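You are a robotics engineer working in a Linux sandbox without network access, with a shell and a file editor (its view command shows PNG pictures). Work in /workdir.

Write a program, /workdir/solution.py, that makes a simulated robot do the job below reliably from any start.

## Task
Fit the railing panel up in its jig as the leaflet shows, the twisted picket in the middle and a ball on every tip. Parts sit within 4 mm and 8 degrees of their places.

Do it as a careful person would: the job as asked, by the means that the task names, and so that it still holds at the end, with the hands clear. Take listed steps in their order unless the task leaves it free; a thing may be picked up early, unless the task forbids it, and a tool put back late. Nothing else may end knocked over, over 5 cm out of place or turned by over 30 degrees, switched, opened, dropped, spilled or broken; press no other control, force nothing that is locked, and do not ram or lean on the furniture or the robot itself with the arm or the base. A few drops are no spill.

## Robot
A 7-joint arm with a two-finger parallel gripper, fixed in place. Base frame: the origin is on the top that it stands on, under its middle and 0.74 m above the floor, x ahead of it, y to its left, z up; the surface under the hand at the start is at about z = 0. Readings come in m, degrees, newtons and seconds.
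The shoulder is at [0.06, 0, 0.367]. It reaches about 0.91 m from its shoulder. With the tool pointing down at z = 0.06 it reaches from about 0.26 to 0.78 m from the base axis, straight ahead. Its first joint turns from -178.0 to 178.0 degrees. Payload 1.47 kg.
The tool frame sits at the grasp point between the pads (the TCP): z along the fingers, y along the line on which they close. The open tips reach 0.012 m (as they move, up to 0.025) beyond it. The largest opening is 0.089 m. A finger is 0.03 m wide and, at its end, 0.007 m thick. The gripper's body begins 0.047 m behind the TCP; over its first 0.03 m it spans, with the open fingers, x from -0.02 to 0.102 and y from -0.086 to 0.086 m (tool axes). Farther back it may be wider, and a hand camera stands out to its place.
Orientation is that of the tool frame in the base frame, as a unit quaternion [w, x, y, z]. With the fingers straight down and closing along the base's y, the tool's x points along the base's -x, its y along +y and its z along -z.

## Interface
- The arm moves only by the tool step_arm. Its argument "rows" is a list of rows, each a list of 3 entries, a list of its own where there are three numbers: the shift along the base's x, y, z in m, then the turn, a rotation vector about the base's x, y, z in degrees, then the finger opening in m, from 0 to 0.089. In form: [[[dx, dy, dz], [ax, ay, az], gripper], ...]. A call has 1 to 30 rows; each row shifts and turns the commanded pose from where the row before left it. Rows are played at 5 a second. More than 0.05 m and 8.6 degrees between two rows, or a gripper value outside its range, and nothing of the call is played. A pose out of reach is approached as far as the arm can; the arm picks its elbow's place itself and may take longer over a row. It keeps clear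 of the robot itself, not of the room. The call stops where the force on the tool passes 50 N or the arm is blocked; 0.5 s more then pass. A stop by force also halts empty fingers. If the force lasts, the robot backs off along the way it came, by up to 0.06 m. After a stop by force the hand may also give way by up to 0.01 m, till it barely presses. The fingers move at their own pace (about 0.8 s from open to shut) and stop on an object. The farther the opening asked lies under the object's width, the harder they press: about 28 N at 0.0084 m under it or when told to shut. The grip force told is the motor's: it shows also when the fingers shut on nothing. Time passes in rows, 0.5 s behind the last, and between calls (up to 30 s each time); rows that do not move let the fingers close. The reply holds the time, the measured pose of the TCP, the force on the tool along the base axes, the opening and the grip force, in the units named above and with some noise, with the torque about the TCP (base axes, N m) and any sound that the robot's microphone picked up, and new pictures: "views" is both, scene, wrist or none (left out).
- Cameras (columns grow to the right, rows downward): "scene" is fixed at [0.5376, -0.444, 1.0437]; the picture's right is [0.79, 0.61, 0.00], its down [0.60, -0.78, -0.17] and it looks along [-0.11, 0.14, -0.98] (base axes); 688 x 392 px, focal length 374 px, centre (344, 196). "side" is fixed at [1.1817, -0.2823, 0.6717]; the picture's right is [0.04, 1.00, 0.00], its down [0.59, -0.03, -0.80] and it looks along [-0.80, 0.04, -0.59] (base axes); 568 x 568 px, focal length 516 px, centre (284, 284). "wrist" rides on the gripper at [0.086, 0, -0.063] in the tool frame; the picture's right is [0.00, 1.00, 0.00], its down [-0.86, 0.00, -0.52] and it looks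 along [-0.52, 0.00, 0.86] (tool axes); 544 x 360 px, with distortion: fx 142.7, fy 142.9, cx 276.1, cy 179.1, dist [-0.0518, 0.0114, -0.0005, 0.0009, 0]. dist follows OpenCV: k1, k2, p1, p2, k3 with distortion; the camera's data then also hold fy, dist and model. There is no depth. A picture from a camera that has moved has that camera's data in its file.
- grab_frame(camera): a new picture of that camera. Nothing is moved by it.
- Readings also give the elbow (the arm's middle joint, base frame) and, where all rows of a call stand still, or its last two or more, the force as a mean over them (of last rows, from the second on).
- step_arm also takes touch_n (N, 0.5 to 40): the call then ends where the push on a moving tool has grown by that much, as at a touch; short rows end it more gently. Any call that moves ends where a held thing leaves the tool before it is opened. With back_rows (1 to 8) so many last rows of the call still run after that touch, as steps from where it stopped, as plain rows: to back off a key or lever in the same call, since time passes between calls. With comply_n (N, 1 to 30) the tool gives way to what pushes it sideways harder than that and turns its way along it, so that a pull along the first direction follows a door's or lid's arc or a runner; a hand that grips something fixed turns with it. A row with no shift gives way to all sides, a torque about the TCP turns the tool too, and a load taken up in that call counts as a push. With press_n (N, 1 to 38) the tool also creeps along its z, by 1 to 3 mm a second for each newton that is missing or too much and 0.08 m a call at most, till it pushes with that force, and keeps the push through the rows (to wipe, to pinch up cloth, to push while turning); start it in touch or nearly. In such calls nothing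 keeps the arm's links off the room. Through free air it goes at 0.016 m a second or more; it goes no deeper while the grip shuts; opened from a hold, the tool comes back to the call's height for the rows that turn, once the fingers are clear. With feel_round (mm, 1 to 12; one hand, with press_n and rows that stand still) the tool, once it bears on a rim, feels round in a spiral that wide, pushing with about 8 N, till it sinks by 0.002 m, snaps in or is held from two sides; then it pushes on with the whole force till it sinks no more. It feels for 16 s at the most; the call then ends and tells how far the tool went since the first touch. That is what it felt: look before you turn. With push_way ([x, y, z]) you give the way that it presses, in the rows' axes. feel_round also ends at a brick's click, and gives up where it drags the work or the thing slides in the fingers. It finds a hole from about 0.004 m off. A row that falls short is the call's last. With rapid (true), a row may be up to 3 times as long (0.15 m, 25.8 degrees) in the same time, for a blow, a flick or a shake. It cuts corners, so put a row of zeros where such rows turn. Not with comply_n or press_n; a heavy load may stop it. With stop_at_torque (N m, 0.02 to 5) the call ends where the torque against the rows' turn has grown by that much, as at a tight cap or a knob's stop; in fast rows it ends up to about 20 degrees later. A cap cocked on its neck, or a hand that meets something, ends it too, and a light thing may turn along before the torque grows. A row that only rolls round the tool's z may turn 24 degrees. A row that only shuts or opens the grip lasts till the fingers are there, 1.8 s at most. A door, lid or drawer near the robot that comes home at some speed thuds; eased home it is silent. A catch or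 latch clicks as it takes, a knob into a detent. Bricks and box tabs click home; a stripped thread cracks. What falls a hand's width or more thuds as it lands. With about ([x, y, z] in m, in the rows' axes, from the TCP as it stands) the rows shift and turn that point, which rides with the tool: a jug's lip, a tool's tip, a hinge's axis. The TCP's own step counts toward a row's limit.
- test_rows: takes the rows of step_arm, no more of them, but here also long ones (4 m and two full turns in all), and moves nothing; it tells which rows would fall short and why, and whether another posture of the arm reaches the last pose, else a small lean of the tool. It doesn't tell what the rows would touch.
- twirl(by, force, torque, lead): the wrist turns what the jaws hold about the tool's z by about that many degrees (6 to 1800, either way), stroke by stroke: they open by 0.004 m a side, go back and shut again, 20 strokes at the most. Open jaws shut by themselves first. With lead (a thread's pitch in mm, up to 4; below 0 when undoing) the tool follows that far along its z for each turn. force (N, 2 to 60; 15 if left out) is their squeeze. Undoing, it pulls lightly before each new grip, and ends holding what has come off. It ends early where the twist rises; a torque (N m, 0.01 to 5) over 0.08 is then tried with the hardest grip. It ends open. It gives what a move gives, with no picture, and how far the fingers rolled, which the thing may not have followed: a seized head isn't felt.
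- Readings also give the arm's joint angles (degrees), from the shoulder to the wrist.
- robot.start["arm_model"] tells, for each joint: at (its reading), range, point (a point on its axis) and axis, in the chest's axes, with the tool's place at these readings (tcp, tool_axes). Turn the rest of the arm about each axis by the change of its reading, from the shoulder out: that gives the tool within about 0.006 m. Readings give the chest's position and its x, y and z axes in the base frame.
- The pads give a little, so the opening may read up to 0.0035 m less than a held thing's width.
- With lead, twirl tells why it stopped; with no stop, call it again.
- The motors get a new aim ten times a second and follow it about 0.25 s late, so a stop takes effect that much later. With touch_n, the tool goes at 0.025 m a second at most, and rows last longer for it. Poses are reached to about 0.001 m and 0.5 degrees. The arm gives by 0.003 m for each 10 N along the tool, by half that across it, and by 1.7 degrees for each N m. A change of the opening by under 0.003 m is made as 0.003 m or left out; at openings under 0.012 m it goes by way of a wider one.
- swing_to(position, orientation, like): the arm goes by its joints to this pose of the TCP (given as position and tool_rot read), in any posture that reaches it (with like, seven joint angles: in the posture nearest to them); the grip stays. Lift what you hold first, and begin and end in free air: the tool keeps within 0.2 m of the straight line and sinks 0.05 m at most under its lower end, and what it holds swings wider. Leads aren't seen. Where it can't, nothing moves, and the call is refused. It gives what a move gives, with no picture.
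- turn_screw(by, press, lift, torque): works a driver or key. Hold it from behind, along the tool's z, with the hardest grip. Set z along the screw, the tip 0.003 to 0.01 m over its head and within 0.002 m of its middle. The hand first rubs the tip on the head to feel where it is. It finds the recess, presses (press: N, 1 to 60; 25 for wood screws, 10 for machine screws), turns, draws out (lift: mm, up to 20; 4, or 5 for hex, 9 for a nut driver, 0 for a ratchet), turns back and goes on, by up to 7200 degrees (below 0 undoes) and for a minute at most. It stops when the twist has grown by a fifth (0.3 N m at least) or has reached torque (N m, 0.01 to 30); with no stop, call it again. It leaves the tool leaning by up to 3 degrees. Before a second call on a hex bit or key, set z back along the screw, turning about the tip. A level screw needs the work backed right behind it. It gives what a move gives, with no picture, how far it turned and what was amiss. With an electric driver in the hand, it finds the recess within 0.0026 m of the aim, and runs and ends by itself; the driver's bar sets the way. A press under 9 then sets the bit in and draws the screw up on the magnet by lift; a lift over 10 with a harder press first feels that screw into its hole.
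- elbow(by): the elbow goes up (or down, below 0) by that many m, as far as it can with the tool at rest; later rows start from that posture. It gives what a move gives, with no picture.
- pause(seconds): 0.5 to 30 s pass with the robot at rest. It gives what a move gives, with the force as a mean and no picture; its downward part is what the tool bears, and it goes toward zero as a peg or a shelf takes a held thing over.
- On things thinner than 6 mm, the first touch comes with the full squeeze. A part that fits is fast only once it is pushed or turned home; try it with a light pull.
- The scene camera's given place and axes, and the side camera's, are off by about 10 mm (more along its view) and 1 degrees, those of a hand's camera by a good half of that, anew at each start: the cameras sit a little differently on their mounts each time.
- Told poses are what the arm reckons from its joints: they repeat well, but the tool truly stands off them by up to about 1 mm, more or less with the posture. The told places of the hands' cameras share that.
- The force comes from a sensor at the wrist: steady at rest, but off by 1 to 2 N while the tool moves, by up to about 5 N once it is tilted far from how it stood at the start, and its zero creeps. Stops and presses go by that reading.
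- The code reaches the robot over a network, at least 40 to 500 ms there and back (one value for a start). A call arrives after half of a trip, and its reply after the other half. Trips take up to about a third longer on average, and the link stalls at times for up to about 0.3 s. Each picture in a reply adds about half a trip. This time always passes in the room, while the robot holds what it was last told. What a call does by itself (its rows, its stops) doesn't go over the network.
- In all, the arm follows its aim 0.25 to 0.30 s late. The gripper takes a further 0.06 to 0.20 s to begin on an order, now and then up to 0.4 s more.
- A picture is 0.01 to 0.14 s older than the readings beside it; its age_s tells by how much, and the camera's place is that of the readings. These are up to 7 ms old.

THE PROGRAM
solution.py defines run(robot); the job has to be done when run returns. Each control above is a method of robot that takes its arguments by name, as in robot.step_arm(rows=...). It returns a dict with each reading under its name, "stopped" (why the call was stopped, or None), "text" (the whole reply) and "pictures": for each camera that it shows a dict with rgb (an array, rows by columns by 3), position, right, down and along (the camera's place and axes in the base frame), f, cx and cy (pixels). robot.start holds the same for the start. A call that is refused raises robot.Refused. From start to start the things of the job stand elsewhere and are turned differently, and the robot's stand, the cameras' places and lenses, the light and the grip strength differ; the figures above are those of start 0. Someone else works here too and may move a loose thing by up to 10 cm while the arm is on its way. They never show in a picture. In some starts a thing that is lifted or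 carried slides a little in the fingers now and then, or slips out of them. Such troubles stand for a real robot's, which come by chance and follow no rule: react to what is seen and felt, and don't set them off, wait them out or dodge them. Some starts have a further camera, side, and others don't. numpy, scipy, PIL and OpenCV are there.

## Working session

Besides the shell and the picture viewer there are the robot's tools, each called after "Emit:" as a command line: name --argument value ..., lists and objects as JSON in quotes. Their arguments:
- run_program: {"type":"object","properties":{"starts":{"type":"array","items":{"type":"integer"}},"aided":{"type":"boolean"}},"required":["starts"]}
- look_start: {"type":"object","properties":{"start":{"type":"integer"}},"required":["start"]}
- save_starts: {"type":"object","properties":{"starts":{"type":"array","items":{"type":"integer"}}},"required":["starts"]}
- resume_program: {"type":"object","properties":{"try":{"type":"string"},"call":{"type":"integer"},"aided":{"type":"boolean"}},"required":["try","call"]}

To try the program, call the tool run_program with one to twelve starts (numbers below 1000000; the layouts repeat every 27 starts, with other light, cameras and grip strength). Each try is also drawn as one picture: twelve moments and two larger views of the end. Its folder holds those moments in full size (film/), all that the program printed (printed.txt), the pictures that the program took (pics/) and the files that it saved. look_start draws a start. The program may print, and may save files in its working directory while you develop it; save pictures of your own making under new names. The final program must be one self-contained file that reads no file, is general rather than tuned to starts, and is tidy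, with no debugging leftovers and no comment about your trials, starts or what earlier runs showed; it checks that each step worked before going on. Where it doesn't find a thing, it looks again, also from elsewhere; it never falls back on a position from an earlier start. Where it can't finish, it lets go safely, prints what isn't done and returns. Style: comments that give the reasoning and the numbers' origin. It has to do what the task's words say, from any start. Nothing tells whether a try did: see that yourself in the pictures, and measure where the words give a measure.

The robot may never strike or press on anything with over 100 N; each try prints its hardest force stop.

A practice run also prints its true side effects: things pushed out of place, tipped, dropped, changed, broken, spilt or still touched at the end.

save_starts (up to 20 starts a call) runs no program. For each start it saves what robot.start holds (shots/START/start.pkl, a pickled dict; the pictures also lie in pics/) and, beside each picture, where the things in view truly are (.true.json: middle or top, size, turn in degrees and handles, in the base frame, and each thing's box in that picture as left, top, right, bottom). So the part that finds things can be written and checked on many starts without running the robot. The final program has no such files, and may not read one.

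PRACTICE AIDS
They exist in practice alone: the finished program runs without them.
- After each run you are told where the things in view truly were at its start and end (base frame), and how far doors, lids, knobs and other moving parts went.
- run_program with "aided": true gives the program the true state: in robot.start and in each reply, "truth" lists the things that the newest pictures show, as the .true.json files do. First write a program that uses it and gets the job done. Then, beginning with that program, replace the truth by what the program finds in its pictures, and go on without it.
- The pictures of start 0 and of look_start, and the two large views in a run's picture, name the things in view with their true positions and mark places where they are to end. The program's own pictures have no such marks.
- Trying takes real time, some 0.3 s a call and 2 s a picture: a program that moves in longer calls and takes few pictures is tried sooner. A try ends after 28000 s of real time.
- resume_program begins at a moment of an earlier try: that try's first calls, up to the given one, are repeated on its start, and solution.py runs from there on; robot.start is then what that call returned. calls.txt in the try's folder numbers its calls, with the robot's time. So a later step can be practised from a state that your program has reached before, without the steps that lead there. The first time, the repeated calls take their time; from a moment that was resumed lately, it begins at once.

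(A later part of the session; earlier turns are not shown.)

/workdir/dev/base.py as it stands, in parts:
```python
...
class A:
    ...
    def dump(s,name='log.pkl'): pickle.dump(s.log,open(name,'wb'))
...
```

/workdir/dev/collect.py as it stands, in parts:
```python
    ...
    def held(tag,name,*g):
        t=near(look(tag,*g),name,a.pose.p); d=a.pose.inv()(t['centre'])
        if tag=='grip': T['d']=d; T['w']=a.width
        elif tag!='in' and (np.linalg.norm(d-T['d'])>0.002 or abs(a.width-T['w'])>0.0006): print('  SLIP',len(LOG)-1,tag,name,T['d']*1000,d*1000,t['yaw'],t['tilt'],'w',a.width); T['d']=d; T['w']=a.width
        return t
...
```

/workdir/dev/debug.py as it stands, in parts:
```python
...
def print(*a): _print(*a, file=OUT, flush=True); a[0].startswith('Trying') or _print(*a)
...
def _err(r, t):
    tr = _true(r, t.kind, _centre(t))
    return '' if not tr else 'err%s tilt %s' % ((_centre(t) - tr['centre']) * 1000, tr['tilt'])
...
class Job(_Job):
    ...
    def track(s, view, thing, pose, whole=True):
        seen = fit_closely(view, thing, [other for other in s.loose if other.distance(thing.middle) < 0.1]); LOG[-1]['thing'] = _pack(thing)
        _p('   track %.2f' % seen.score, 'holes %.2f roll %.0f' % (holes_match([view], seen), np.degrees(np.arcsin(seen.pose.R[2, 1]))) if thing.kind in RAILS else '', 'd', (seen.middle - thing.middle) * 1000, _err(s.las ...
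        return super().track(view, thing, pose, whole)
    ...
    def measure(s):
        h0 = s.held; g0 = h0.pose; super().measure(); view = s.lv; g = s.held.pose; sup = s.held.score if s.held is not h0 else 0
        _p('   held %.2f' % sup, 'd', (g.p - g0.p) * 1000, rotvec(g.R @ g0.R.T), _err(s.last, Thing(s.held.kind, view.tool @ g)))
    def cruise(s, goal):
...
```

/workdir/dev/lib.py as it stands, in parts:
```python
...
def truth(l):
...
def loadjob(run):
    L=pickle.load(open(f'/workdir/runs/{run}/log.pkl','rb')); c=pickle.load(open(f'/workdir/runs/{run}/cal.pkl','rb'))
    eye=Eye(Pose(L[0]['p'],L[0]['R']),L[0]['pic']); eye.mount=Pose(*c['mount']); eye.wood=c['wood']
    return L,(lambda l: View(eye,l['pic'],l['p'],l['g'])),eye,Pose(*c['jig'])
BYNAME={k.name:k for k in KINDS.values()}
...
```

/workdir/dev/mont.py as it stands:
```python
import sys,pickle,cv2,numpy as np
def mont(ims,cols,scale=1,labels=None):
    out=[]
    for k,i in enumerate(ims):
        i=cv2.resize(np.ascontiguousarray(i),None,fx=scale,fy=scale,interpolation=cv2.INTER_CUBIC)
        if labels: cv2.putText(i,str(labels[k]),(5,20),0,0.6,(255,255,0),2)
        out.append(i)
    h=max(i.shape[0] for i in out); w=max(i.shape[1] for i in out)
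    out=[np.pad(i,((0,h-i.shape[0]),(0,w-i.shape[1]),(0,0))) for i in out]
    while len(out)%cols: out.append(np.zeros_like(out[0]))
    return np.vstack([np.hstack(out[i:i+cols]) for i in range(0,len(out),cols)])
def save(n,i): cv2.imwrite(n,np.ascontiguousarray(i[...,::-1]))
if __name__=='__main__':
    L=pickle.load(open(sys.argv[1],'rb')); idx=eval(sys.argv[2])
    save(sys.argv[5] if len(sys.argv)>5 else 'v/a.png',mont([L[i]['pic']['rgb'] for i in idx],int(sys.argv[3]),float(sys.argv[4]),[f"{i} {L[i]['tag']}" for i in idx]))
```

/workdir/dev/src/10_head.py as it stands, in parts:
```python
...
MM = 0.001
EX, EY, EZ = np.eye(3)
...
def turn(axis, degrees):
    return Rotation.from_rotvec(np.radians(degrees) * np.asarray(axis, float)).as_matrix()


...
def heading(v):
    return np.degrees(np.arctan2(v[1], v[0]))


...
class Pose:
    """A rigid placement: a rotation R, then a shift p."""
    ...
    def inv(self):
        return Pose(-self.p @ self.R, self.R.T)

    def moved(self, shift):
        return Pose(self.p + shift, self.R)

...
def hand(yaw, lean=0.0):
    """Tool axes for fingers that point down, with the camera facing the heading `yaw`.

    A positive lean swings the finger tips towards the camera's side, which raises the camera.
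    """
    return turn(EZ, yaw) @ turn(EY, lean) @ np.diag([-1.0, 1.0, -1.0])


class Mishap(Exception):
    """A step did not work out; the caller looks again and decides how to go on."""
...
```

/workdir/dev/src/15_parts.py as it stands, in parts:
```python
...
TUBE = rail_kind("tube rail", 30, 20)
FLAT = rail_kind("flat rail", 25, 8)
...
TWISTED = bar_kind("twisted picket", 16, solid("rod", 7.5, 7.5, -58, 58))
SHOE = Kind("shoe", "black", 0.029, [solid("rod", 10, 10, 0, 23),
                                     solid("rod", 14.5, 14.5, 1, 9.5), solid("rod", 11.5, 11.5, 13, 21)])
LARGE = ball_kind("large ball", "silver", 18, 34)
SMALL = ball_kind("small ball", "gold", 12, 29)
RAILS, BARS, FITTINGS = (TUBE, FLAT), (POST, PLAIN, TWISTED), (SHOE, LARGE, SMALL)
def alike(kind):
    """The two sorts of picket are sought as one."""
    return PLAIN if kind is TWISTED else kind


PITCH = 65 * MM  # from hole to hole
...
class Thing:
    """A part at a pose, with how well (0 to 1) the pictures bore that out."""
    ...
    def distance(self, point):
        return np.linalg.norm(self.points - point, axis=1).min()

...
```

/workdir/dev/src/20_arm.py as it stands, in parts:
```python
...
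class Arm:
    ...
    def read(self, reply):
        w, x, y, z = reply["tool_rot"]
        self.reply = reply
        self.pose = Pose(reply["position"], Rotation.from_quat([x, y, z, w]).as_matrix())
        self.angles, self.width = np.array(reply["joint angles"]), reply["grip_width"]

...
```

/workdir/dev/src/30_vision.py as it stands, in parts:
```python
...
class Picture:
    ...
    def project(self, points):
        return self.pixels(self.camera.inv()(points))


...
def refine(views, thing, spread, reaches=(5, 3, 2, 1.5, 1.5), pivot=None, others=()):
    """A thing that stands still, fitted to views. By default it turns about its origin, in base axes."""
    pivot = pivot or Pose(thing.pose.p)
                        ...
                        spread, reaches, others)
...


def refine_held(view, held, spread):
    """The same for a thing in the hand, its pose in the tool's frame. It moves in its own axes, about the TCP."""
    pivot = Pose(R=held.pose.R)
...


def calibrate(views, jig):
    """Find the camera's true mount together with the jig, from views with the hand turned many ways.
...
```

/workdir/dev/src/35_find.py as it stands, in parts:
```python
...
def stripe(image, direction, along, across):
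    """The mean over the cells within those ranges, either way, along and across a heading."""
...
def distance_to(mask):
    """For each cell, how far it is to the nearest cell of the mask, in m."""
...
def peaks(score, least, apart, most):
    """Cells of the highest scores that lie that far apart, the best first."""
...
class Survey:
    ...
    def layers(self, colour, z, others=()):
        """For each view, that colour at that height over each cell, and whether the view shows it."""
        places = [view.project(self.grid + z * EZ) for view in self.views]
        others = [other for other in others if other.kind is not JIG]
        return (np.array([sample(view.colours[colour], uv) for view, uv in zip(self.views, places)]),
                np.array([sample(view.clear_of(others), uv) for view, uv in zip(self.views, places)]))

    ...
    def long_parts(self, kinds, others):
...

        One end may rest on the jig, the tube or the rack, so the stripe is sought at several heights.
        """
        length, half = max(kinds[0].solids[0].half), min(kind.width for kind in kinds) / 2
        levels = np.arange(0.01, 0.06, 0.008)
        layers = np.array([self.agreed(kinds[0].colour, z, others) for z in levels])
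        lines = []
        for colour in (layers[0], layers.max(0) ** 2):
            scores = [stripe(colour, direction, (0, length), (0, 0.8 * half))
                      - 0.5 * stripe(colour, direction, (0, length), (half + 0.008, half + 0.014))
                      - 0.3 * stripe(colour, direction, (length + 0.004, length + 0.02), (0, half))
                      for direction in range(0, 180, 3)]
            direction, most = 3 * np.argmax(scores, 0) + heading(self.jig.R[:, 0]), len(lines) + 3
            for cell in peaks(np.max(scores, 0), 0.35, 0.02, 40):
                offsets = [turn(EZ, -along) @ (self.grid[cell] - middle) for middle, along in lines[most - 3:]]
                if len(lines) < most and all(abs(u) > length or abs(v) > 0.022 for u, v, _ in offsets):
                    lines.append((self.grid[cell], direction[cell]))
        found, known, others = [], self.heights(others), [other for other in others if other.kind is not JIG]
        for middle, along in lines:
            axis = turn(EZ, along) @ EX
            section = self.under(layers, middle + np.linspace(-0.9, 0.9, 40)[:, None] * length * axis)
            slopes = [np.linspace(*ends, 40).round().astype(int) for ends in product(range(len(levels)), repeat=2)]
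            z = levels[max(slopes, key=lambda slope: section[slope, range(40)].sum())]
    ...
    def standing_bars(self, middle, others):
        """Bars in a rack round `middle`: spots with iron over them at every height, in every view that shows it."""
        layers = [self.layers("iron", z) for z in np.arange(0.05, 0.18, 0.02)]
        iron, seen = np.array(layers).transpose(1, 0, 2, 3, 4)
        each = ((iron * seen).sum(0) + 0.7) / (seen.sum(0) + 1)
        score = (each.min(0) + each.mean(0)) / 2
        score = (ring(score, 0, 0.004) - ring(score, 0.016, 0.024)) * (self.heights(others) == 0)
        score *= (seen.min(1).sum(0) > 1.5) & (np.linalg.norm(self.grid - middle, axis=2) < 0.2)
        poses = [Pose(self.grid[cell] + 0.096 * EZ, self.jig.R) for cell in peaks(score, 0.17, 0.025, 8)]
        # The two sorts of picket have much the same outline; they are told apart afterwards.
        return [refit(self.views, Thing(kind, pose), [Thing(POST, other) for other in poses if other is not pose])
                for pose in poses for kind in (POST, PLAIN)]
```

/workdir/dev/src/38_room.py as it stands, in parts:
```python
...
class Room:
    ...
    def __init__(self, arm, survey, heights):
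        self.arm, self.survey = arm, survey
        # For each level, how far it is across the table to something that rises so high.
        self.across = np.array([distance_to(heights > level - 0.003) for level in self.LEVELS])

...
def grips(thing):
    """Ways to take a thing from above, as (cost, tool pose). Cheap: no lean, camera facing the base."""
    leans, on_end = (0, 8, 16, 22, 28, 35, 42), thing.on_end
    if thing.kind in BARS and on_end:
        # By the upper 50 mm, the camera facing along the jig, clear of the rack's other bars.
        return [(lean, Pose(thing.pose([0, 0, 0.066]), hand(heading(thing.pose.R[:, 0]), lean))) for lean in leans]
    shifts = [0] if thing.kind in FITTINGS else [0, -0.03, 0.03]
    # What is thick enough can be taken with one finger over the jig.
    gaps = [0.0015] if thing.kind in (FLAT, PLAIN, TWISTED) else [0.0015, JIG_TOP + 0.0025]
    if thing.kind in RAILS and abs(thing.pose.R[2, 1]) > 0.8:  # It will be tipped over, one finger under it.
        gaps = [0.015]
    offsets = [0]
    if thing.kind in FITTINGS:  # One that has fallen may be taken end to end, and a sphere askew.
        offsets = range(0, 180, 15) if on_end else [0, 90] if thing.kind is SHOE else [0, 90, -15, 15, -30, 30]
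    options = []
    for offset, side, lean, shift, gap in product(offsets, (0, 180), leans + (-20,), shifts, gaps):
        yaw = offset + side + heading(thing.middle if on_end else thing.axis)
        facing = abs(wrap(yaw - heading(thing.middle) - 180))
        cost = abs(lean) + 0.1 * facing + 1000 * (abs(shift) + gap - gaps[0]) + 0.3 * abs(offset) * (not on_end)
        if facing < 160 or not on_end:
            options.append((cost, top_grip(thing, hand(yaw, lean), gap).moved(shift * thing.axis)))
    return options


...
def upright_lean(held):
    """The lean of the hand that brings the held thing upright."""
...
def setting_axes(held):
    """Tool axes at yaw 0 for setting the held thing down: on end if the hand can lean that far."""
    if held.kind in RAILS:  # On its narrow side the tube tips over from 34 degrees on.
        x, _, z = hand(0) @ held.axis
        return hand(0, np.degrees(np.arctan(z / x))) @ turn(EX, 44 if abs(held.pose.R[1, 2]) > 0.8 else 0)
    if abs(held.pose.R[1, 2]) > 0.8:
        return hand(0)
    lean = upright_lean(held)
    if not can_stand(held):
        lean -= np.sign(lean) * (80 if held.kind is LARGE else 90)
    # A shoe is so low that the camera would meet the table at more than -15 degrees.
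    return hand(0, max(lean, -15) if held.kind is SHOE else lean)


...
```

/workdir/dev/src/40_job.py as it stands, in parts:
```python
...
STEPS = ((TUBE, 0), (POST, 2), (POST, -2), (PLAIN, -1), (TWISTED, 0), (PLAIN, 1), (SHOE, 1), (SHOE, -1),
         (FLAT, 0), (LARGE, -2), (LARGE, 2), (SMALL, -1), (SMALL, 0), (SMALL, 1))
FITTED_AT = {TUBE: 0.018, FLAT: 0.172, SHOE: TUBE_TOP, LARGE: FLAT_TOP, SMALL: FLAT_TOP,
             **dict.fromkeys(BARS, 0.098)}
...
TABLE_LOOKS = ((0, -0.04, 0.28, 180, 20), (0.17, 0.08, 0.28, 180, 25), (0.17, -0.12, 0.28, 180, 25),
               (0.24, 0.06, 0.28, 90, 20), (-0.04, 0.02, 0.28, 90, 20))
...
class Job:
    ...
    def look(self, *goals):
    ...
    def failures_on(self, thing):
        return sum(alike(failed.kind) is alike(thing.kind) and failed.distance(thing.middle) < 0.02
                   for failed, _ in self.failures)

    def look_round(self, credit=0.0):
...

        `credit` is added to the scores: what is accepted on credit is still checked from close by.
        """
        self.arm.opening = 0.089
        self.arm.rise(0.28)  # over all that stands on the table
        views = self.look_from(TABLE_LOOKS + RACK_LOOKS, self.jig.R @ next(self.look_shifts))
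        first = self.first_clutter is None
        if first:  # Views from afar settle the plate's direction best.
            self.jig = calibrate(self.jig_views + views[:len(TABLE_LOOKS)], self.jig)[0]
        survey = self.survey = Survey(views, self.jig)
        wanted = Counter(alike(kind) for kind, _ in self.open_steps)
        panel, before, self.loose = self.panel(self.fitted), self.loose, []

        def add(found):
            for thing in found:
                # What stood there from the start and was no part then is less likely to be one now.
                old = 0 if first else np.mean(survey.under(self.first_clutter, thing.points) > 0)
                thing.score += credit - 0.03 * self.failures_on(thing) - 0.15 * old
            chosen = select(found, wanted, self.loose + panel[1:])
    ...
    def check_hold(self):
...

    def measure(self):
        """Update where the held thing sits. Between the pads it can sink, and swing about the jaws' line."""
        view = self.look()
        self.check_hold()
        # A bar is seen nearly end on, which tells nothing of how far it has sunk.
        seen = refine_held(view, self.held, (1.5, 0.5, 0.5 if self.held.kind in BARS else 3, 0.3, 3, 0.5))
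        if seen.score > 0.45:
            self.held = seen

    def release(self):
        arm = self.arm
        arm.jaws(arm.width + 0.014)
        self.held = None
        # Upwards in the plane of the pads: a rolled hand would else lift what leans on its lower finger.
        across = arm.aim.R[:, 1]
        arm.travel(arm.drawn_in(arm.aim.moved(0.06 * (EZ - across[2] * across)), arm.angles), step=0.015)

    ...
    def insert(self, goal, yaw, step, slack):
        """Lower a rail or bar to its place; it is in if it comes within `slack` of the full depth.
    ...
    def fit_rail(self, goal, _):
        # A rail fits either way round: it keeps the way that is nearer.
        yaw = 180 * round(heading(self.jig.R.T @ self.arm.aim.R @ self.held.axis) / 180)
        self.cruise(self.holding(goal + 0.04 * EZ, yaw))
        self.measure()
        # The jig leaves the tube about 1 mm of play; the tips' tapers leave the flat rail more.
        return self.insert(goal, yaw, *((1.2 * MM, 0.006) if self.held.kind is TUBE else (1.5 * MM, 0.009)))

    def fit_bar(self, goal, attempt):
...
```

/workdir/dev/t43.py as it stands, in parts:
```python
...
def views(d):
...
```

```bash
cd /workdir; grep -v "insert" runs/037_start60/dbg.txt | sed -n '/c14[0-9] v4[01]/,/c215/p' | cut -c1-140 | head -14; echo; grep -v "insert" runs/037_start65/dbg.txt | sed -n '/FETCH.*twist/,$p' | cut -c1-140 | head -36; echo; grep -h "held .*err" runs/03[78]*/dbg.txt -A2 | grep -B1 -A1 "fit_bar" | grep -v "^--" | paste - - - | sed 's/  */ /g' | awk '{print}' | grep "insert (0, 0) dz [12][0-9]" | cut -c1-210 | head -30
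```

```text
[c145 v41]    inplace 0.64 end post [-1.1 -0.2 -0.7]
[c145 v41] FETCH t=296 plain[ 169 -173  97] 0.67 cost 45 [ 169 -173  163] y360 l35
[c148 v42]    track 0.91  d [ 0.1 -2.4 -0.1] err[-1.2 -1.4  3.2] tilt 0
[c149 v43]    track 0.91  d [ 1.4 -1.8 -0.4] err[ 0.2 -0.7  2.8] tilt 0
[c151 v44]    track 0.93  d [ 2.6 -1.4 -1. ] err[ 1.3 -0.3  2.2] tilt 0
[c152 v44]    width 12.0
[c156 v45]    held 0.73 d [-1.2 -0.9 -0.9] [0.3 0.1 0.1] err[ 0.5 -1.3  4.1] tilt 0
[c158 v45]    fit_bar  dz 2.1 [ 377 -262  188] y360 l35
[c194 v46]    held 0.73 d [0.7 1.6 0.5] [-0.5  1.3 -0.2] err[-0.   0.3  3.6] tilt 1
[c196 v46]    fit_bar  dz 1.9 [ 376 -264  188] y360 l33
[c204 v47]    inplace 0.64 plain picket [-0.8  0.6 -0.5]
[c204 v47] FETCH t=388 twist[ 168 -223  97] 0.72 cost 67 [ 169 -223  163] y360 l22
[c207 v48]    track 0.82  d [ 0.1 -3.4 -0. ] err[-1.8 -2.   2.7] tilt 0
[c208 v49]    track 0.80  d [ 1.4 -3.  -0.2] err[-0.5 -1.5  2.5] tilt 0

[c158 v39] FETCH t=316 twist[ 169 -223  96] 0.67 cost 40 [ 169 -223  162] y0 l22
[c161 v40]    track 0.62  d [ 0.2 -2.1  0.2] err[-0.7 -1.2  1.8] tilt 0
[c162 v41]    track 0.62  d [-4.6 -1.2 -0.1] err[-5.4 -0.3  1.5] tilt 0
[c164 v42]    track 0.67  d [ 3.7 -2.3 -0.3] err[ 2.9 -1.4  1.2] tilt 0
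[c165 v42]    width 16.0
[c170 v43]    held 0.64 d [-0.8 -1.1 -0.4] [0.1 0.1 0.1] err[-0.  -1.4  2.6] tilt 0
[c172 v43]    fit_bar  dz 1.6 [ 443 -264  187] y360 l22
[c211 v44]    held 0.63 d [0.2 0.4 0.2] [ 0.   0.1 -0. ] err[ 4.2 -2.   1.5] tilt 6
[c213 v44]    fit_bar  dz 0.7 [ 443 -264  186] y360 l22
[c251 v45]    held 0.63 d [ 1.7 -0.1  0.7] [ 0.1  2.1 -0. ] err[ 8.1 -2.3 -0.4] tilt 13
[c253 v45]    fit_bar  dz -1.4 [ 443 -264  184] y360 l20
[c287 v46]    held 0.56 d [ 5.5 -0.2  1.7] [0.3 5.5 0. ] err[ 7.9 -1.9 -0.7] tilt 19
[c289 v46]    fit_bar  dz -3.0 [ 442 -264  182] y360 l14
Trying again: the twisted picket does not go in
[c332 v47]    NOT IN PLACE 0.13 twisted picket [0.2 0.4 0. ]
[c335 v48]    NOT IN PLACE 0.14 twisted picket [-0.9  0.9  0. ]
[c339 v49]    NOT IN PLACE 0.09 twisted picket [-0.1 -0.3 -0.1]
[c357 v57] ROUND 8s kept 9 of 9; missing 0; twist[ 213 -167  28](z0.21 h176) 0.66
[c357 v57] FETCH t=630 twist[ 213 -167  28](z0.21 h176) 0.66 cost 23 [ 217 -168   46] y176 l-20
[c361 v58]    track 0.46  d [ 0.6 -2.1  0.2] err[-2.4 -0.5 -1.1] tilt 105
[c362 v59]    track 0.37  d [-0.  -0.2  1. ] err[-2.4 -0.7 -0.1] tilt 105
[c367 v60]    track 0.37  d [ 0.8 -0.3  2.5] err[-1.7 -1.   2.4] tilt 105
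[c368 v60]    width 16.0
[c374 v60]    set_down  dz 2.5 [ 370 -165   30] y210 l-9
[c376 v60] LAID 4s twist[ 370 -164  8](z0.00 h30) 1.00
[c376 v60] FETCH t=673 twist[ 370 -164  8](z0.00 h30) 1.00 cost 7 [ 444 -121   30] y30 l55
[c380 v61]    track 0.55  d [-1.7  0.9 -0.8] err[-3.1 -2.5 -0.5] tilt 90
[c381 v62]    track 0.35  d [ 2.2  0.5 -0.3] err[-0.9 -2.  -0.8] tilt 90
[c383 v63]    track 0.34  d [1.1 0.1 0. ] err[ 0.1 -1.8 -0.8] tilt 90
[c384 v63]    width 12.0
[c398 v64]    held 0.64 d [-0.5 -0.5  0.1] [ 0.2 -0.2  0.1] err[ 0.3  0.8 -1.1] tilt 1
[c400 v64]    fit_bar  dz -2.2 [ 443 -287  203] y90 l-35
[c408 v65]    inplace 0.60 twisted picket [ 0.7  0.  -0. ]
[c408 v65] FETCH t=727 plain[ 170 -274  96] 0.91 cost 8 [ 170 -274  162] y0 l8
[c411 v66]    track 0.94  d [ 1.  -0.6  0.1] err[ 1.1 -0.5  2.1] tilt 0
[c412 v67]    track 0.81  d [ 1.  -0.4 -0.1] err[ 1.1 -0.3  1.9] tilt 0

[c156 v45] held 0.73 d [-1.2 -0.9 -0.9] [0.3 0.1 0.1] err[ 0.5 -1.3 4.1] tilt 0	[c158 v45] fit_bar dz 2.1 [ 377 -262 188] y360 l35	[c161 v45] insert (0, 0) dz 21.7 [ 364 -264 188] y360 l35
[c239 v56] held 0.83 d [-0.6 0.1 0.1] [ 0.3 -0.2 0.1] err[-1.1 0.6 2.7] tilt 0	[c241 v56] fit_bar dz 1.2 [ 480 -264 187] y0 l8	[c247 v56] insert (0, 0) dz 21.0 [ 494 -264 187] y360 l8
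[c170 v43] held 0.64 d [-0.8 -1.1 -0.4] [0.1 0.1 0.1] err[-0. -1.4 2.6] tilt 0	[c172 v43] fit_bar dz 1.6 [ 443 -264 187] y360 l22	[c175 v43] insert (0, 0) dz 19.0 [ 430 -264 184] y0 l22
[c211 v44] held 0.63 d [0.2 0.4 0.2] [ 0. 0.1 -0. ] err[ 4.2 -2. 1.5] tilt 6	[c213 v44] fit_bar dz 0.7 [ 443 -264 186] y360 l22	[c216 v44] insert (0, 0) dz 20.5 [ 430 -264 186] y360 l22
[c251 v45] held 0.63 d [ 1.7 -0.1 0.7] [ 0.1 2.1 -0. ] err[ 8.1 -2.3 -0.4] tilt 13	[c253 v45] fit_bar dz -1.4 [ 443 -264 184] y360 l20	[c257 v45] insert (0, 0) dz 18.3 [ 429 -263 184] y360 l20
[c287 v46] held 0.56 d [ 5.5 -0.2 1.7] [0.3 5.5 0. ] err[ 7.9 -1.9 -0.7] tilt 19	[c289 v46] fit_bar dz -3.0 [ 442 -264 182] y360 l14	[c293 v46] insert (0, 0) dz 16.4 [ 428 -265 182] y0 l14
[c177 v43] held 0.69 d [-0.9 -0.6 -0.7] [ 0.1 -1.4 0.1] err[-2. -0.8 2.5] tilt 2	[c179 v43] fit_bar dz 1.7 [ 444 -264 188] y360 l44	[c184 v43] insert (0, 0) dz 21.5 [ 431 -264 188] y0 l44
[c462 v91] insert (0, 0) dz 20.3 [ 494 -265 214] y0 l8	[c494 v92] held 0.81 d [-0.6 0.6 -0.1] [-0.3 -0.7 -0. ] err[ 1.5 -0.4 -24. ] tilt 2	[c496 v92] fit_bar dz -0.4 [ 480 -264 213] y360 l9
[c501 v92] insert (0, 0) dz 20.1 [ 494 -264 214] y360 l9	[c531 v93] held 0.78 d [6. 0. 0.7] [-0.1 3.3 -0. ] err[ -1. -0.2 -24.9] tilt 7	[c533 v93] fit_bar dz -1.3 [ 480 -264 212] y360 l6
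[c536 v93] insert (0, 0) dz 19.2 [ 495 -265 213] y0 l6	[c647 v111] held 0.71 d [ 1.5 0.4 -0.8] [-0.2 0.8 0.1] err[-0.8 2.2 1.6] tilt 176	[c649 v111] fit_bar dz 24.6 [ 480 -288 233] y90 l-36
[c653 v112] held 0.64 d [-0.3 0. 0.1] [-0. -0.2 0. ] err[ -1.8 3.3 -22.8] tilt 177	[c655 v112] fit_bar dz 0.2 [ 481 -287 233] y90 l-36	[c661 v112] insert (0, 0) dz 19.8 [ 494 -288 233] y90 l-36
[c695 v113] held 0.76 d [-3. 0.3 1.1] [-0.1 -1.8 0.1] err[ -1.5 6.8 -22.3] tilt 176	[c697 v113] fit_bar dz -1.4 [ 480 -286 231] y90 l-34	[c703 v113] insert (0, 0) dz 18.4 [ 495 -286 231] y90 l-34
[c990 v185] fit_bar dz 1.1 [ 480 -286 231] y90 l-36	[c993 v185] insert (0, 0) dz 21.5 [ 494 -287 231] y90 l-36	[c1028 v186] held 0.64 d [-0.9 0.3 0.4] [-0.1 -0.4 0.1] err[ -1.3 1.7 -22.1] tilt 1
[c1030 v186] fit_bar dz 1.3 [ 480 -286 231] y90 l-35	[c1033 v186] insert (0, 0) dz 21.1 [ 494 -288 231] y90 l-36	[c1063 v187] held 0.66 d [-0.6 0.2 0.2] [-0.1 -0.4 0. ] err[ -1.1 2.1 -21.7] tilt 1
[c1065 v187] fit_bar dz 1.1 [ 480 -287 231] y90 l-35	[c1071 v187] insert (0, 0) dz 21.5 [ 494 -287 231] y90 l-35	[c1181 v205] held 0.68 d [ 1.1 0.2 -0.2] [-0. 0.9 -0. ] err[-1. -1.6 3.4] tilt 0
[c1195 v206] insert (0, 0) dz 17.9 [ 494 -287 228] y90 l-37	[c1380 v257] held 0.67 d [ 1.9 0.3 -0.6] [-0.1 1.3 0. ] err[-0.7 -1.2 1.1] tilt 178	[c1382 v257] fit_bar dz 23.4 [ 480 -287 228] y90 l-37
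[c1386 v258] held 0.58 d [-2.2 -0. 1. ] [-0. -1.1 0. ] err[ -1.5 1.9 -22.4] tilt 180	[c1388 v258] fit_bar dz 0.6 [ 480 -286 229] y90 l-35	[c1394 v258] insert (0, 0) dz 20.8 [ 494 -287 229] y90 l-36
[c190 v46] held 0.63 d [-0.6 -1.1 -0.2] [ 0.2 -0.5 0.1] err[ 0.7 -1. 3.1] tilt 1	[c192 v46] fit_bar dz 1.0 [ 445 -264 187] y360 l22	[c195 v46] insert (0, 0) dz 21.3 [ 431 -264 187] y360 l22
[c179 v43] fit_bar dz 0.9 [ 443 -263 186] y360 l16	[c185 v43] insert (0, 0) dz 20.5 [ 430 -262 186] y360 l16	[c208 v48] held 0.79 d [-0.3 -0.1 0.1] [ 0.2 -0. 0.1] err[-0.1 0.2 2.2] tilt 0
[c132 v35] fit_bar dz 2.2 [ 377 -263 187] y0 l42	[c136 v35] insert (0, 0) dz 22.0 [ 365 -264 187] y0 l42	[c159 v40] held 0.55 d [-0.7 0.8 -0.4] [ 0.1 -0.9 0.1] err[-1.2 1.1 3.2] tilt 0
```

```bash
cd /workdir/dev; export OMP_NUM_THREADS=1; cat > t46.py <<'E'
# held bars: truth yaw / errors against first insertion
from lib import *
import os,re
for run in sorted(os.listdir('/workdir/runs')):
    if run<sys.argv[1] or not os.path.exists(f'/workdir/runs/{run}/cal.pkl') or run=='038_start56': continue
    L,mk,eye,jig=loadjob(run); txt=open(f'/workdir/runs/{run}/dbg.txt').read(); out=[]
    for i,l in enumerate(L):
        if l['tag']=='measure' and l.get('held') and 'twisted' in l['held'][0] and l['truth']:
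            h=Thing(BYNAME[l['held'][0]],Pose(*l['held'][1:])); w=Pose(l['p'],l['R'])@h.pose
            t=min([t for t in l['truth'] if 'picket' in t['name']],key=lambda t:np.linalg.norm(w.p-t['centre']))
            dz=re.findall(r'v%d\] +insert \(.*?\) dz (\S+)'%i,txt)
            out.append('g%.0f l%.0f yaw%.0f tilt%d e%s %s'%(l['g']*1000,upright_lean(h),t['yaw'],t['tilt'],((w.p-t['centre'])*1000)[:2],' '.join(dz[:4])))
    print(run,' || '.join(out[:2]))
E
python3 t46.py 037
```

```text
037_start55 g16 l22 yaw0 tilt1 e[ 0.2 -0.1] 1.4
037_start58 g16 l22 yaw0 tilt1 e[-1.   0.5] 1.6
037_start59 g16 l22 yaw0 tilt0 e[0.  0.5] 1.9
037_start60 g16 l22 yaw0 tilt1 e[-2.3  0.6] 1.6
037_start61 g12 l42 yaw0 tilt2 e[-3.6  0.2] 1.1
037_start62 g16 l22 yaw-3 tilt1 e[-0.9  0.3] 2.3
037_start65 g16 l22 yaw-3 tilt0 e[-0.9 -0.4] 19.0 18.9 21.2 21.4 || g16 l22 yaw-4 tilt6 e[ 4.4 -2.4] 20.5 20.1 19.5 19.0
037_start66 g12 l42 yaw0 tilt2 e[-3.2 -0.4] 21.5 7.3
038_start67 g16 l22 yaw0 tilt1 e[-0.1  0.7] 1.0
038_start69 g16 l22 yaw0 tilt1 e[0.2 0.1] 21.3 1.2
038_start70 g12 l28 yaw0 tilt0 e[-0.2  0. ]  || g12 l25 yaw0 tilt3 e[-3.4 -0.9] 0.3
038_start71 g16 l16 yaw0 tilt0 e[-0.7  0.4] 20.5 0.8
038_start72 g12 l42 yaw0 tilt1 e[-3.  -0.8] 2.0
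038_start73 g12 l42 yaw0 tilt0 e[-1.9  0.3] 2.8
038_start79 g14 l42 yaw0 tilt2 e[ 1.1 -0. ] 2.6
038_start80 g16 l22 yaw0 tilt0 e[-0.1 -0.1] 0.3
```

```bash
cd /workdir/dev; export OMP_NUM_THREADS=1; cat > t47.py <<'E'
# prior against posterior error of held things, in tool axes
from lib import *
import os
from multiprocessing import Pool
def centre(t): return t.pose([0,0,{SHOE:.0115,LARGE:.026,SMALL:.0205}.get(t.kind,0)])
def one(run):
    L,mk,eye,jig=loadjob(run); out=[]; prev=None
    for i,l in enumerate(L):
        first=prev!='measure'; prev=l['tag']
        if l['tag']=='measure' and first and l.get('held') and l['truth']:
            h=Thing(BYNAME[l['held'][0]],Pose(*l['held'][1:])); v=mk(l)
            s=refine_held(v,h,(1.5,0.5,0.5 if h.kind in BARS else 3,0.3,3,0.5))
            t=min(l['truth'],key=lambda t:np.linalg.norm(v.tool(centre(h))-t['centre'])); c=v.tool.inv()(t['centre'])
            out.append((h.kind.name,(centre(h)-c)*1000,(centre(s)-c)*1000,s.score,run,i))
    return out
if __name__=='__main__':
    cv2.setNumThreads(1); R=[s for x in Pool(2).map(one,[r for r in sorted(os.listdir('/workdir/runs')) if r>=sys.argv[1] and r!='038_start56' and os.path.exists(f'/workdir/runs/{r}/cal.pkl')],1) for s in x]
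    for k in sorted({r[0] for r in R}):
        a=np.array([r[1] for r in R if r[0]==k]); b=np.array([r[2] for r in R if r[0]==k]); s=np.array([r[3] for r in R if r[0]==k]); ok=np.abs(a).max(1)<8
        rms=lambda e:np.sqrt((e[ok]**2).mean(0))*10
        print('%-15s'%k,len(a),ok.sum(),'prior mean',a[ok].mean(0)*10,'rms',rms(a),'post mean',b[ok].mean(0)*10,'rms',rms(b),'score',np.percentile(s,[0,10,50])*100)
E
python3 t47.py 037
```

```text
end post        32 32 prior mean [ 3.8  2.  -7.2] rms [ 8.3  5.7 11.2] post mean [-4.2  0.3 -8.6] rms [ 8.5  6.  11.8] score [61.5 70.4 76.4]
flat rail       15 15 prior mean [  0.7  -0.1 -14. ] rms [ 7.4  4.4 18.4] post mean [  2.1   0.4 -16.4] rms [ 8.   4.5 17.9] score [64.1 70.1 78.6]
large ball      30 30 prior mean [ -8.1  -0.5 -10. ] rms [10.5  3.7 13.2] post mean [ -1.5  -0.1 -13. ] rms [ 5.8  4.2 16. ] score [58.3 63.4 81.4]
plain picket    32 32 prior mean [  9.4   2.2 -17.9] rms [13.5  4.3 19.4] post mean [  7.   -0.2 -19.2] rms [10.2  5.1 21.2] score [52.4 70.  83.7]
shoe            32 32 prior mean [-4.6 -0.8 -4.3] rms [ 6.7  3.2 12.4] post mean [-3.4 -0.1 -9.2] rms [ 6.7  3.6 12.4] score [84.6 92.  97.6]
small ball      45 45 prior mean [-0.5 -0.5 -9.2] rms [ 4.4  4.4 12.5] post mean [  2.2   0.4 -15.6] rms [ 4.7  4.8 17.5] score [76.7 80.  83.3]
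tube rail       16 16 prior mean [ 3.1 -0.3 -9. ] rms [ 9.4  4.1 12.9] post mean [  5.3   0.3 -18.3] rms [ 8.4  3.9 19.3] score [51.8 63.7 81.1]
twisted picket  17 16 prior mean [ 19.    1.7 -11.5] rms [23.7  4.7 17.7] post mean [ 11.8  -4.8 -15.2] rms [17.3  7.9 19.7] score [55.1 58.9 68.8]
```

```bash
cd /workdir/dev; export OMP_NUM_THREADS=1; python3 - <<'E'
import sys
sys.path.insert(0,'/workdir/dev'); from ed import *
sub(R,"return hand(0, np.degrees(np.arctan(z / x))) @ turn(EX, 44 if abs(held.pose.R[1, 2]) > 0.8 else 0)",
      "return turn(EX, 44 if abs(held.pose.R[1, 2]) > 0.8 else 0) @ hand(0, np.degrees(np.arctan(z / x)))")
sub(R,'''        return [(lean, Pose(thing.pose([0, 0, 0.066]), hand(heading(thing.pose.R[:, 0]), lean))) for lean in leans]
''','''        # The twisted picket is taken above its twist, on whose ridges the pads would not square it.
        spot = thing.pose([0, 0, 0.074 if thing.kind is TWISTED else 0.066])
        return [(lean, Pose(spot, hand(heading(thing.pose.R[:, 0]), lean))) for lean in leans]
''')
sub(J,"failed.distance(thing.middle) < 0.02\n","np.linalg.norm(failed.middle - thing.middle) < 0.02\n")
cut(J,'    def measure(self):','    def release(self):','''    def measure(self):
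        """Update where the held thing sits. Returns False if the picture does not bear it out.

        Between the pads it can sink, and swing about the jaws' line; along that line they keep it centred.
        """
        view = self.look()
        self.check_hold()
        # A bar is seen nearly end on, which tells nothing of how far it has sunk.
        seen = refine_held(view, self.held, (1.5, 0.5, 0.5 if self.held.kind in BARS else 3, 0.3, 3, 0.5))
        if seen.score > 0.45:
            self.held.pose = seen.pose.moved((self.held.middle - seen.middle) * EY)
        return seen.score > 0.45

''')
sub(J,'''        self.measure()
        # The jig leaves the tube about 1 mm of play; the tips' tapers leave the flat rail more.
        return self.insert(goal, yaw, *((1.2 * MM, 0.006) if self.held.kind is TUBE else (1.5 * MM, 0.009)))
''','''        measured = self.measure()
        # The jig leaves the tube about 1 mm of play; the tips' tapers leave the flat rail more.
        fitted = self.insert(goal, yaw, *((1.2 * MM, 0.006) if self.held.kind is TUBE else (1.5 * MM, 0.009)))
        if not (fitted or measured):
            raise Mishap(f"the {self.held.kind.name} sits badly in the jaws")
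        return fitted
''')
sub(D,"h0 = s.held; g0 = h0.pose; super().measure(); view = s.lv; g = s.held.pose; sup = s.held.score if s.held is not h0 else 0",
      "h0 = Thing(s.held.kind, s.held.pose); g0 = h0.pose; ok = super().measure(); view = s.lv; g = s.held.pose; sup = refine_held(view, h0, (1.5, 0.5, 0.5 if h0.kind in BARS else 3, 0.3, 3, 0.5)).score")
sub(D,"_err(s.last, Thing(s.held.kind, view.tool @ g)))","_err(s.last, Thing(s.held.kind, view.tool @ g))); return ok")
sub(D,"np.degrees(np.arcsin(seen.pose.R[2, 1]))","np.degrees(np.arcsin(.9999 * seen.pose.R[2, 1]))")
E
cat > t48.py <<'E'
# in-place scores of bars and the flat rail, present and absent, per look
from lib import *
import os
from multiprocessing import Pool
def one(run):
    L,mk,eye,jig=loadjob(run); st=[]
    ip=lambda k,h: Thing(k,jig@Pose([PITCH*h,0,FITTED_AT[k]]))
    for i,l in enumerate(L[:200]):
        if l['tag']!='inspect' or not l['truth']: continue
        q=jig.inv()(l['p']); hole=int(round(q[0]/PITCH)); fitted={(BYNAME[n],h) for n,h in l['fitted']}; v=mk(l)
        if (FLAT,0) in fitted and len(fitted)>9: continue
        for step in STEPS:
            kind=step[0]
            if step[1]!=hole or kind not in (*BARS,FLAT) or step not in fitted or (kind in BARS and len(fitted)>6) : continue
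            th=ip(*step); others=[ip(*s) for s in fitted if s[0] in BARS and s[1]!=hole and kind is not FLAT]
            d=min([np.linalg.norm(th.middle-t.t['centre']) for t in truth(l) if alike(t.kind) is alike(kind)]+[1]); lean=.7*(kind in BARS)
            seen=refine([v],th,[1.5,1.5,1,lean,lean,0],(3,2,1.5),others=others)
            st.append((kind.name,d<.004,int(np.argmin(np.abs(q[1]-np.array([0,.04,-.07])))),seen.score,np.linalg.norm(seen.middle-th.middle)*1000,run,i,d))
    return st
if __name__=='__main__':
    cv2.setNumThreads(1); R=[s for x in Pool(2).map(one,[r for r in sorted(os.listdir('/workdir/runs')) if r>=sys.argv[1] and not '032'<=r<'037' and os.path.exists(f'/workdir/runs/{r}/cal.pkl')],1) for s in x]
    pickle.dump(R,open('/tmp/ip.pkl','wb'))
    for k in sorted({r[:3] for r in R}):
        a=np.array([r[3:5] for r in R if r[:3]==k]); print(k[0],'present' if k[1] else 'absent',k[2],len(a),'score',np.percentile(a[:,0],[0,10,90,100])*100,'d',np.percentile(a[:,1],[0,50,90,100]))
E
python3 t48.py 029; python3 t38.py 038_start56 60 61 62
```

```text
end post absent 0 2 score [10.5 10.9 13.4 13.7] d [2.6 2.6 2.6 2.6]
end post absent 1 1 score [39.6 39.6 39.6 39.6] d [6.3 6.3 6.3 6.3]
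end post absent 2 1 score [10.9 10.9 10.9 10.9] d [0.9 0.9 0.9 0.9]
end post present 0 53 score [56.5 58.1 65.  69. ] d [0.2 0.8 1.7 2.4]
flat rail present 0 23 score [51.4 53.  58.7 60.4] d [0.3 0.7 1.2 1.2]
plain picket absent 0 10 score [ 7.3  9.6 16.9 16.9] d [0.4 1.  2.7 2.9]
plain picket absent 1 8 score [ 9.   9.7 18.  18.2] d [0.1 0.6 1.2 1.2]
plain picket absent 2 10 score [ 7.6  7.9 13.2 22.1] d [0.2 0.5 1.  1. ]
plain picket present 0 52 score [44.2 58.7 66.6 68.3] d [0.4 1.1 1.6 2. ]
twisted picket absent 0 1 score [13.3 13.3 13.3 13.3] d [0.5 0.5 0.5 0.5]
twisted picket absent 1 1 score [14.2 14.2 14.2 14.2] d [1. 1. 1. 1.]
twisted picket absent 2 1 score [9.3 9.3 9.3 9.3] d [0.4 0.4 0.4 0.4]
twisted picket present 0 26 score [53.7 56.5 63.9 64.8] d [0.3 0.9 1.5 1.6]
```

View /tmp/a.png

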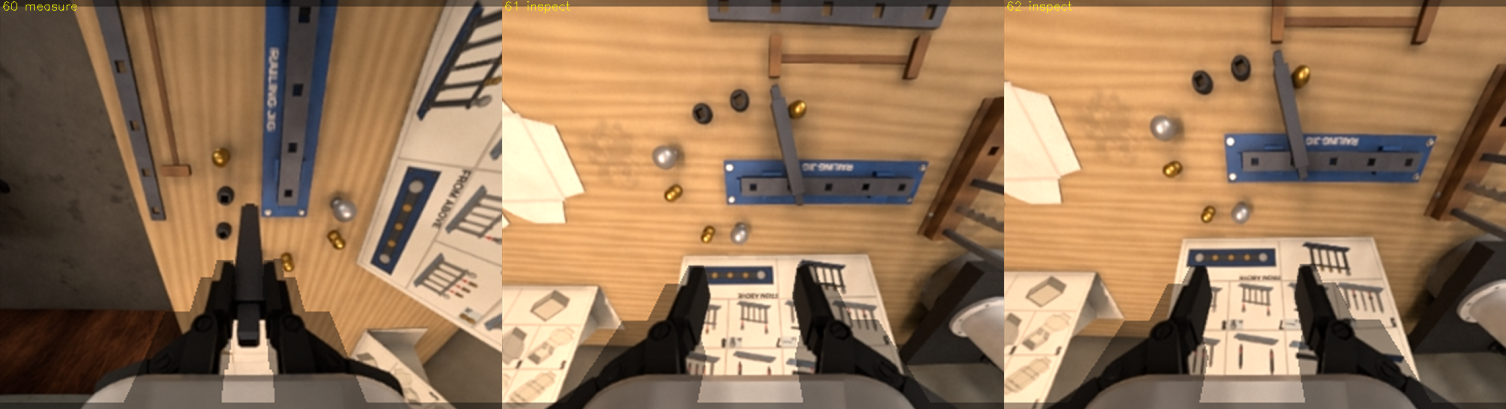

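```bash
cd /workdir/dev; export OMP_NUM_THREADS=1; python3 - <<'E'
import sys
sys.path.insert(0,'/workdir/dev'); from ed import *
cut(F,"            scores = [stripe(colour, direction, (0, length)","                offsets = [turn(EZ, -along)",'''            best, direction, most = np.zeros_like(colour), np.zeros_like(colour), len(lines) + 3
            for angle in range(0, 180, 3):
                score = (stripe(colour, angle, (0, length), (0, 0.8 * half))
                         - 0.5 * stripe(colour, angle, (0, length), (half + 0.008, half + 0.014))
                         - 0.3 * stripe(colour, angle, (length + 0.004, length + 0.02), (0, half)))
                direction[score > best] = angle + heading(self.jig.R[:, 0])
                best = np.maximum(best, score)
            for cell in peaks(best, 0.35, 0.02, 40):
''')
cut(F,'''        layers = [self.layers("iron", z) for z''','''        score = (each.min(0)''','''        levels = (self.layers("iron", z) for z in np.arange(0.05, 0.18, 0.02))
        iron, seen, whole = 0, 0, 1
        for values, shown in levels:
            iron, seen, whole = iron + values * shown, seen + shown, np.minimum(whole, shown)
        each = (iron + 0.7) / (seen + 1)
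''')
sub(F,'''        levels = (self.layers("iron", z) for z in np.arange(0.05, 0.18, 0.02))
        iron, seen, whole = 0, 0, 1
        for values, shown in levels:
''','''        iron, seen, whole = 0, 0, 1
        for z in np.arange(0.05, 0.18, 0.02):
            values, shown = self.layers("iron", z)
''')
sub(F,"(seen.min(1).sum(0) > 1.5)","(whole.sum(0) > 1.5)")
sub(F,"places = [view.project(self.grid + z * EZ) for view in self.views]","places = [view.project(self.grid + z * EZ).astype(np.float32) for view in self.views]")
sub(R,"np.array([distance_to(heights > level - 0.003) for level in self.LEVELS])","np.array([distance_to(heights > level - 0.003).astype(np.float16) for level in self.LEVELS])")
sub(J,"self.jig = calibrate(self.jig_views + views[:len(TABLE_LOOKS)], self.jig)[0]\n","self.jig = calibrate(self.jig_views + views[:len(TABLE_LOOKS)], self.jig)[0]\n            self.jig_views.clear()\n")
E
sed -n '/def standing_bars/,$p' src/35_find.py
```

```text
    def standing_bars(self, middle, others):
        """Bars in a rack round `middle`: spots with iron over them at every height, in every view that shows it."""
        iron, seen, whole = 0, 0, 1
        for z in np.arange(0.05, 0.18, 0.02):
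            values, shown = self.layers("iron", z)
            iron, seen, whole = iron + values * shown, seen + shown, np.minimum(whole, shown)
        each = (iron + 0.7) / (seen + 1)
        score = (each.min(0) + each.mean(0)) / 2
        score = (ring(score, 0, 0.004) - ring(score, 0.016, 0.024)) * (self.heights(others) == 0)
        score *= (whole.sum(0) > 1.5) & (np.linalg.norm(self.grid - middle, axis=2) < 0.2)
        poses = [Pose(self.grid[cell] + 0.096 * EZ, self.jig.R) for cell in peaks(score, 0.17, 0.025, 8)]
        # The two sorts of picket have much the same outline; they are told apart afterwards.
        return [refit(self.views, Thing(kind, pose), [Thing(POST, other) for other in poses if other is not pose])
                for pose in poses for kind in (POST, PLAIN)]
```

```bash
cd /workdir && wc -l dev/src/*.py && grep -n "def standing_bars" -A45 dev/src/35_find.py
```

```text
   75 dev/src/10_head.py
  142 dev/src/15_parts.py
  164 dev/src/20_arm.py
  343 dev/src/30_vision.py
  313 dev/src/35_find.py
  251 dev/src/38_room.py
  558 dev/src/40_job.py
 1846 total
298:    def standing_bars(self, middle, others):
299-        """Bars in a rack round `middle`: spots with iron over them at every height, in every view that shows it."""
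300-        iron, seen, whole = 0, 0, 1
301-        for z in np.arange(0.05, 0.18, 0.02):
302-            values, shown = self.layers("iron", z)
303-            iron, seen, whole = iron + values * shown, seen + shown, np.minimum(whole, shown)
304-        each = (iron + 0.7) / (seen + 1)
305-        score = (each.min(0) + each.mean(0)) / 2
306-        score = (ring(score, 0, 0.004) - ring(score, 0.016, 0.024)) * (self.heights(others) == 0)
307-        score *= (whole.sum(0) > 1.5) & (np.linalg.norm(self.grid - middle, axis=2) < 0.2)
308-        poses = [Pose(self.grid[cell] + 0.096 * EZ, self.jig.R) for cell in peaks(score, 0.17, 0.025, 8)]
309-        # The two sorts of picket have much the same outline; they are told apart afterwards.
310-        return [refit(self.views, Thing(kind, pose), [Thing(POST, other) for other in poses if other is not pose])
311-                for pose in poses for kind in (POST, PLAIN)]
312-
313-
```

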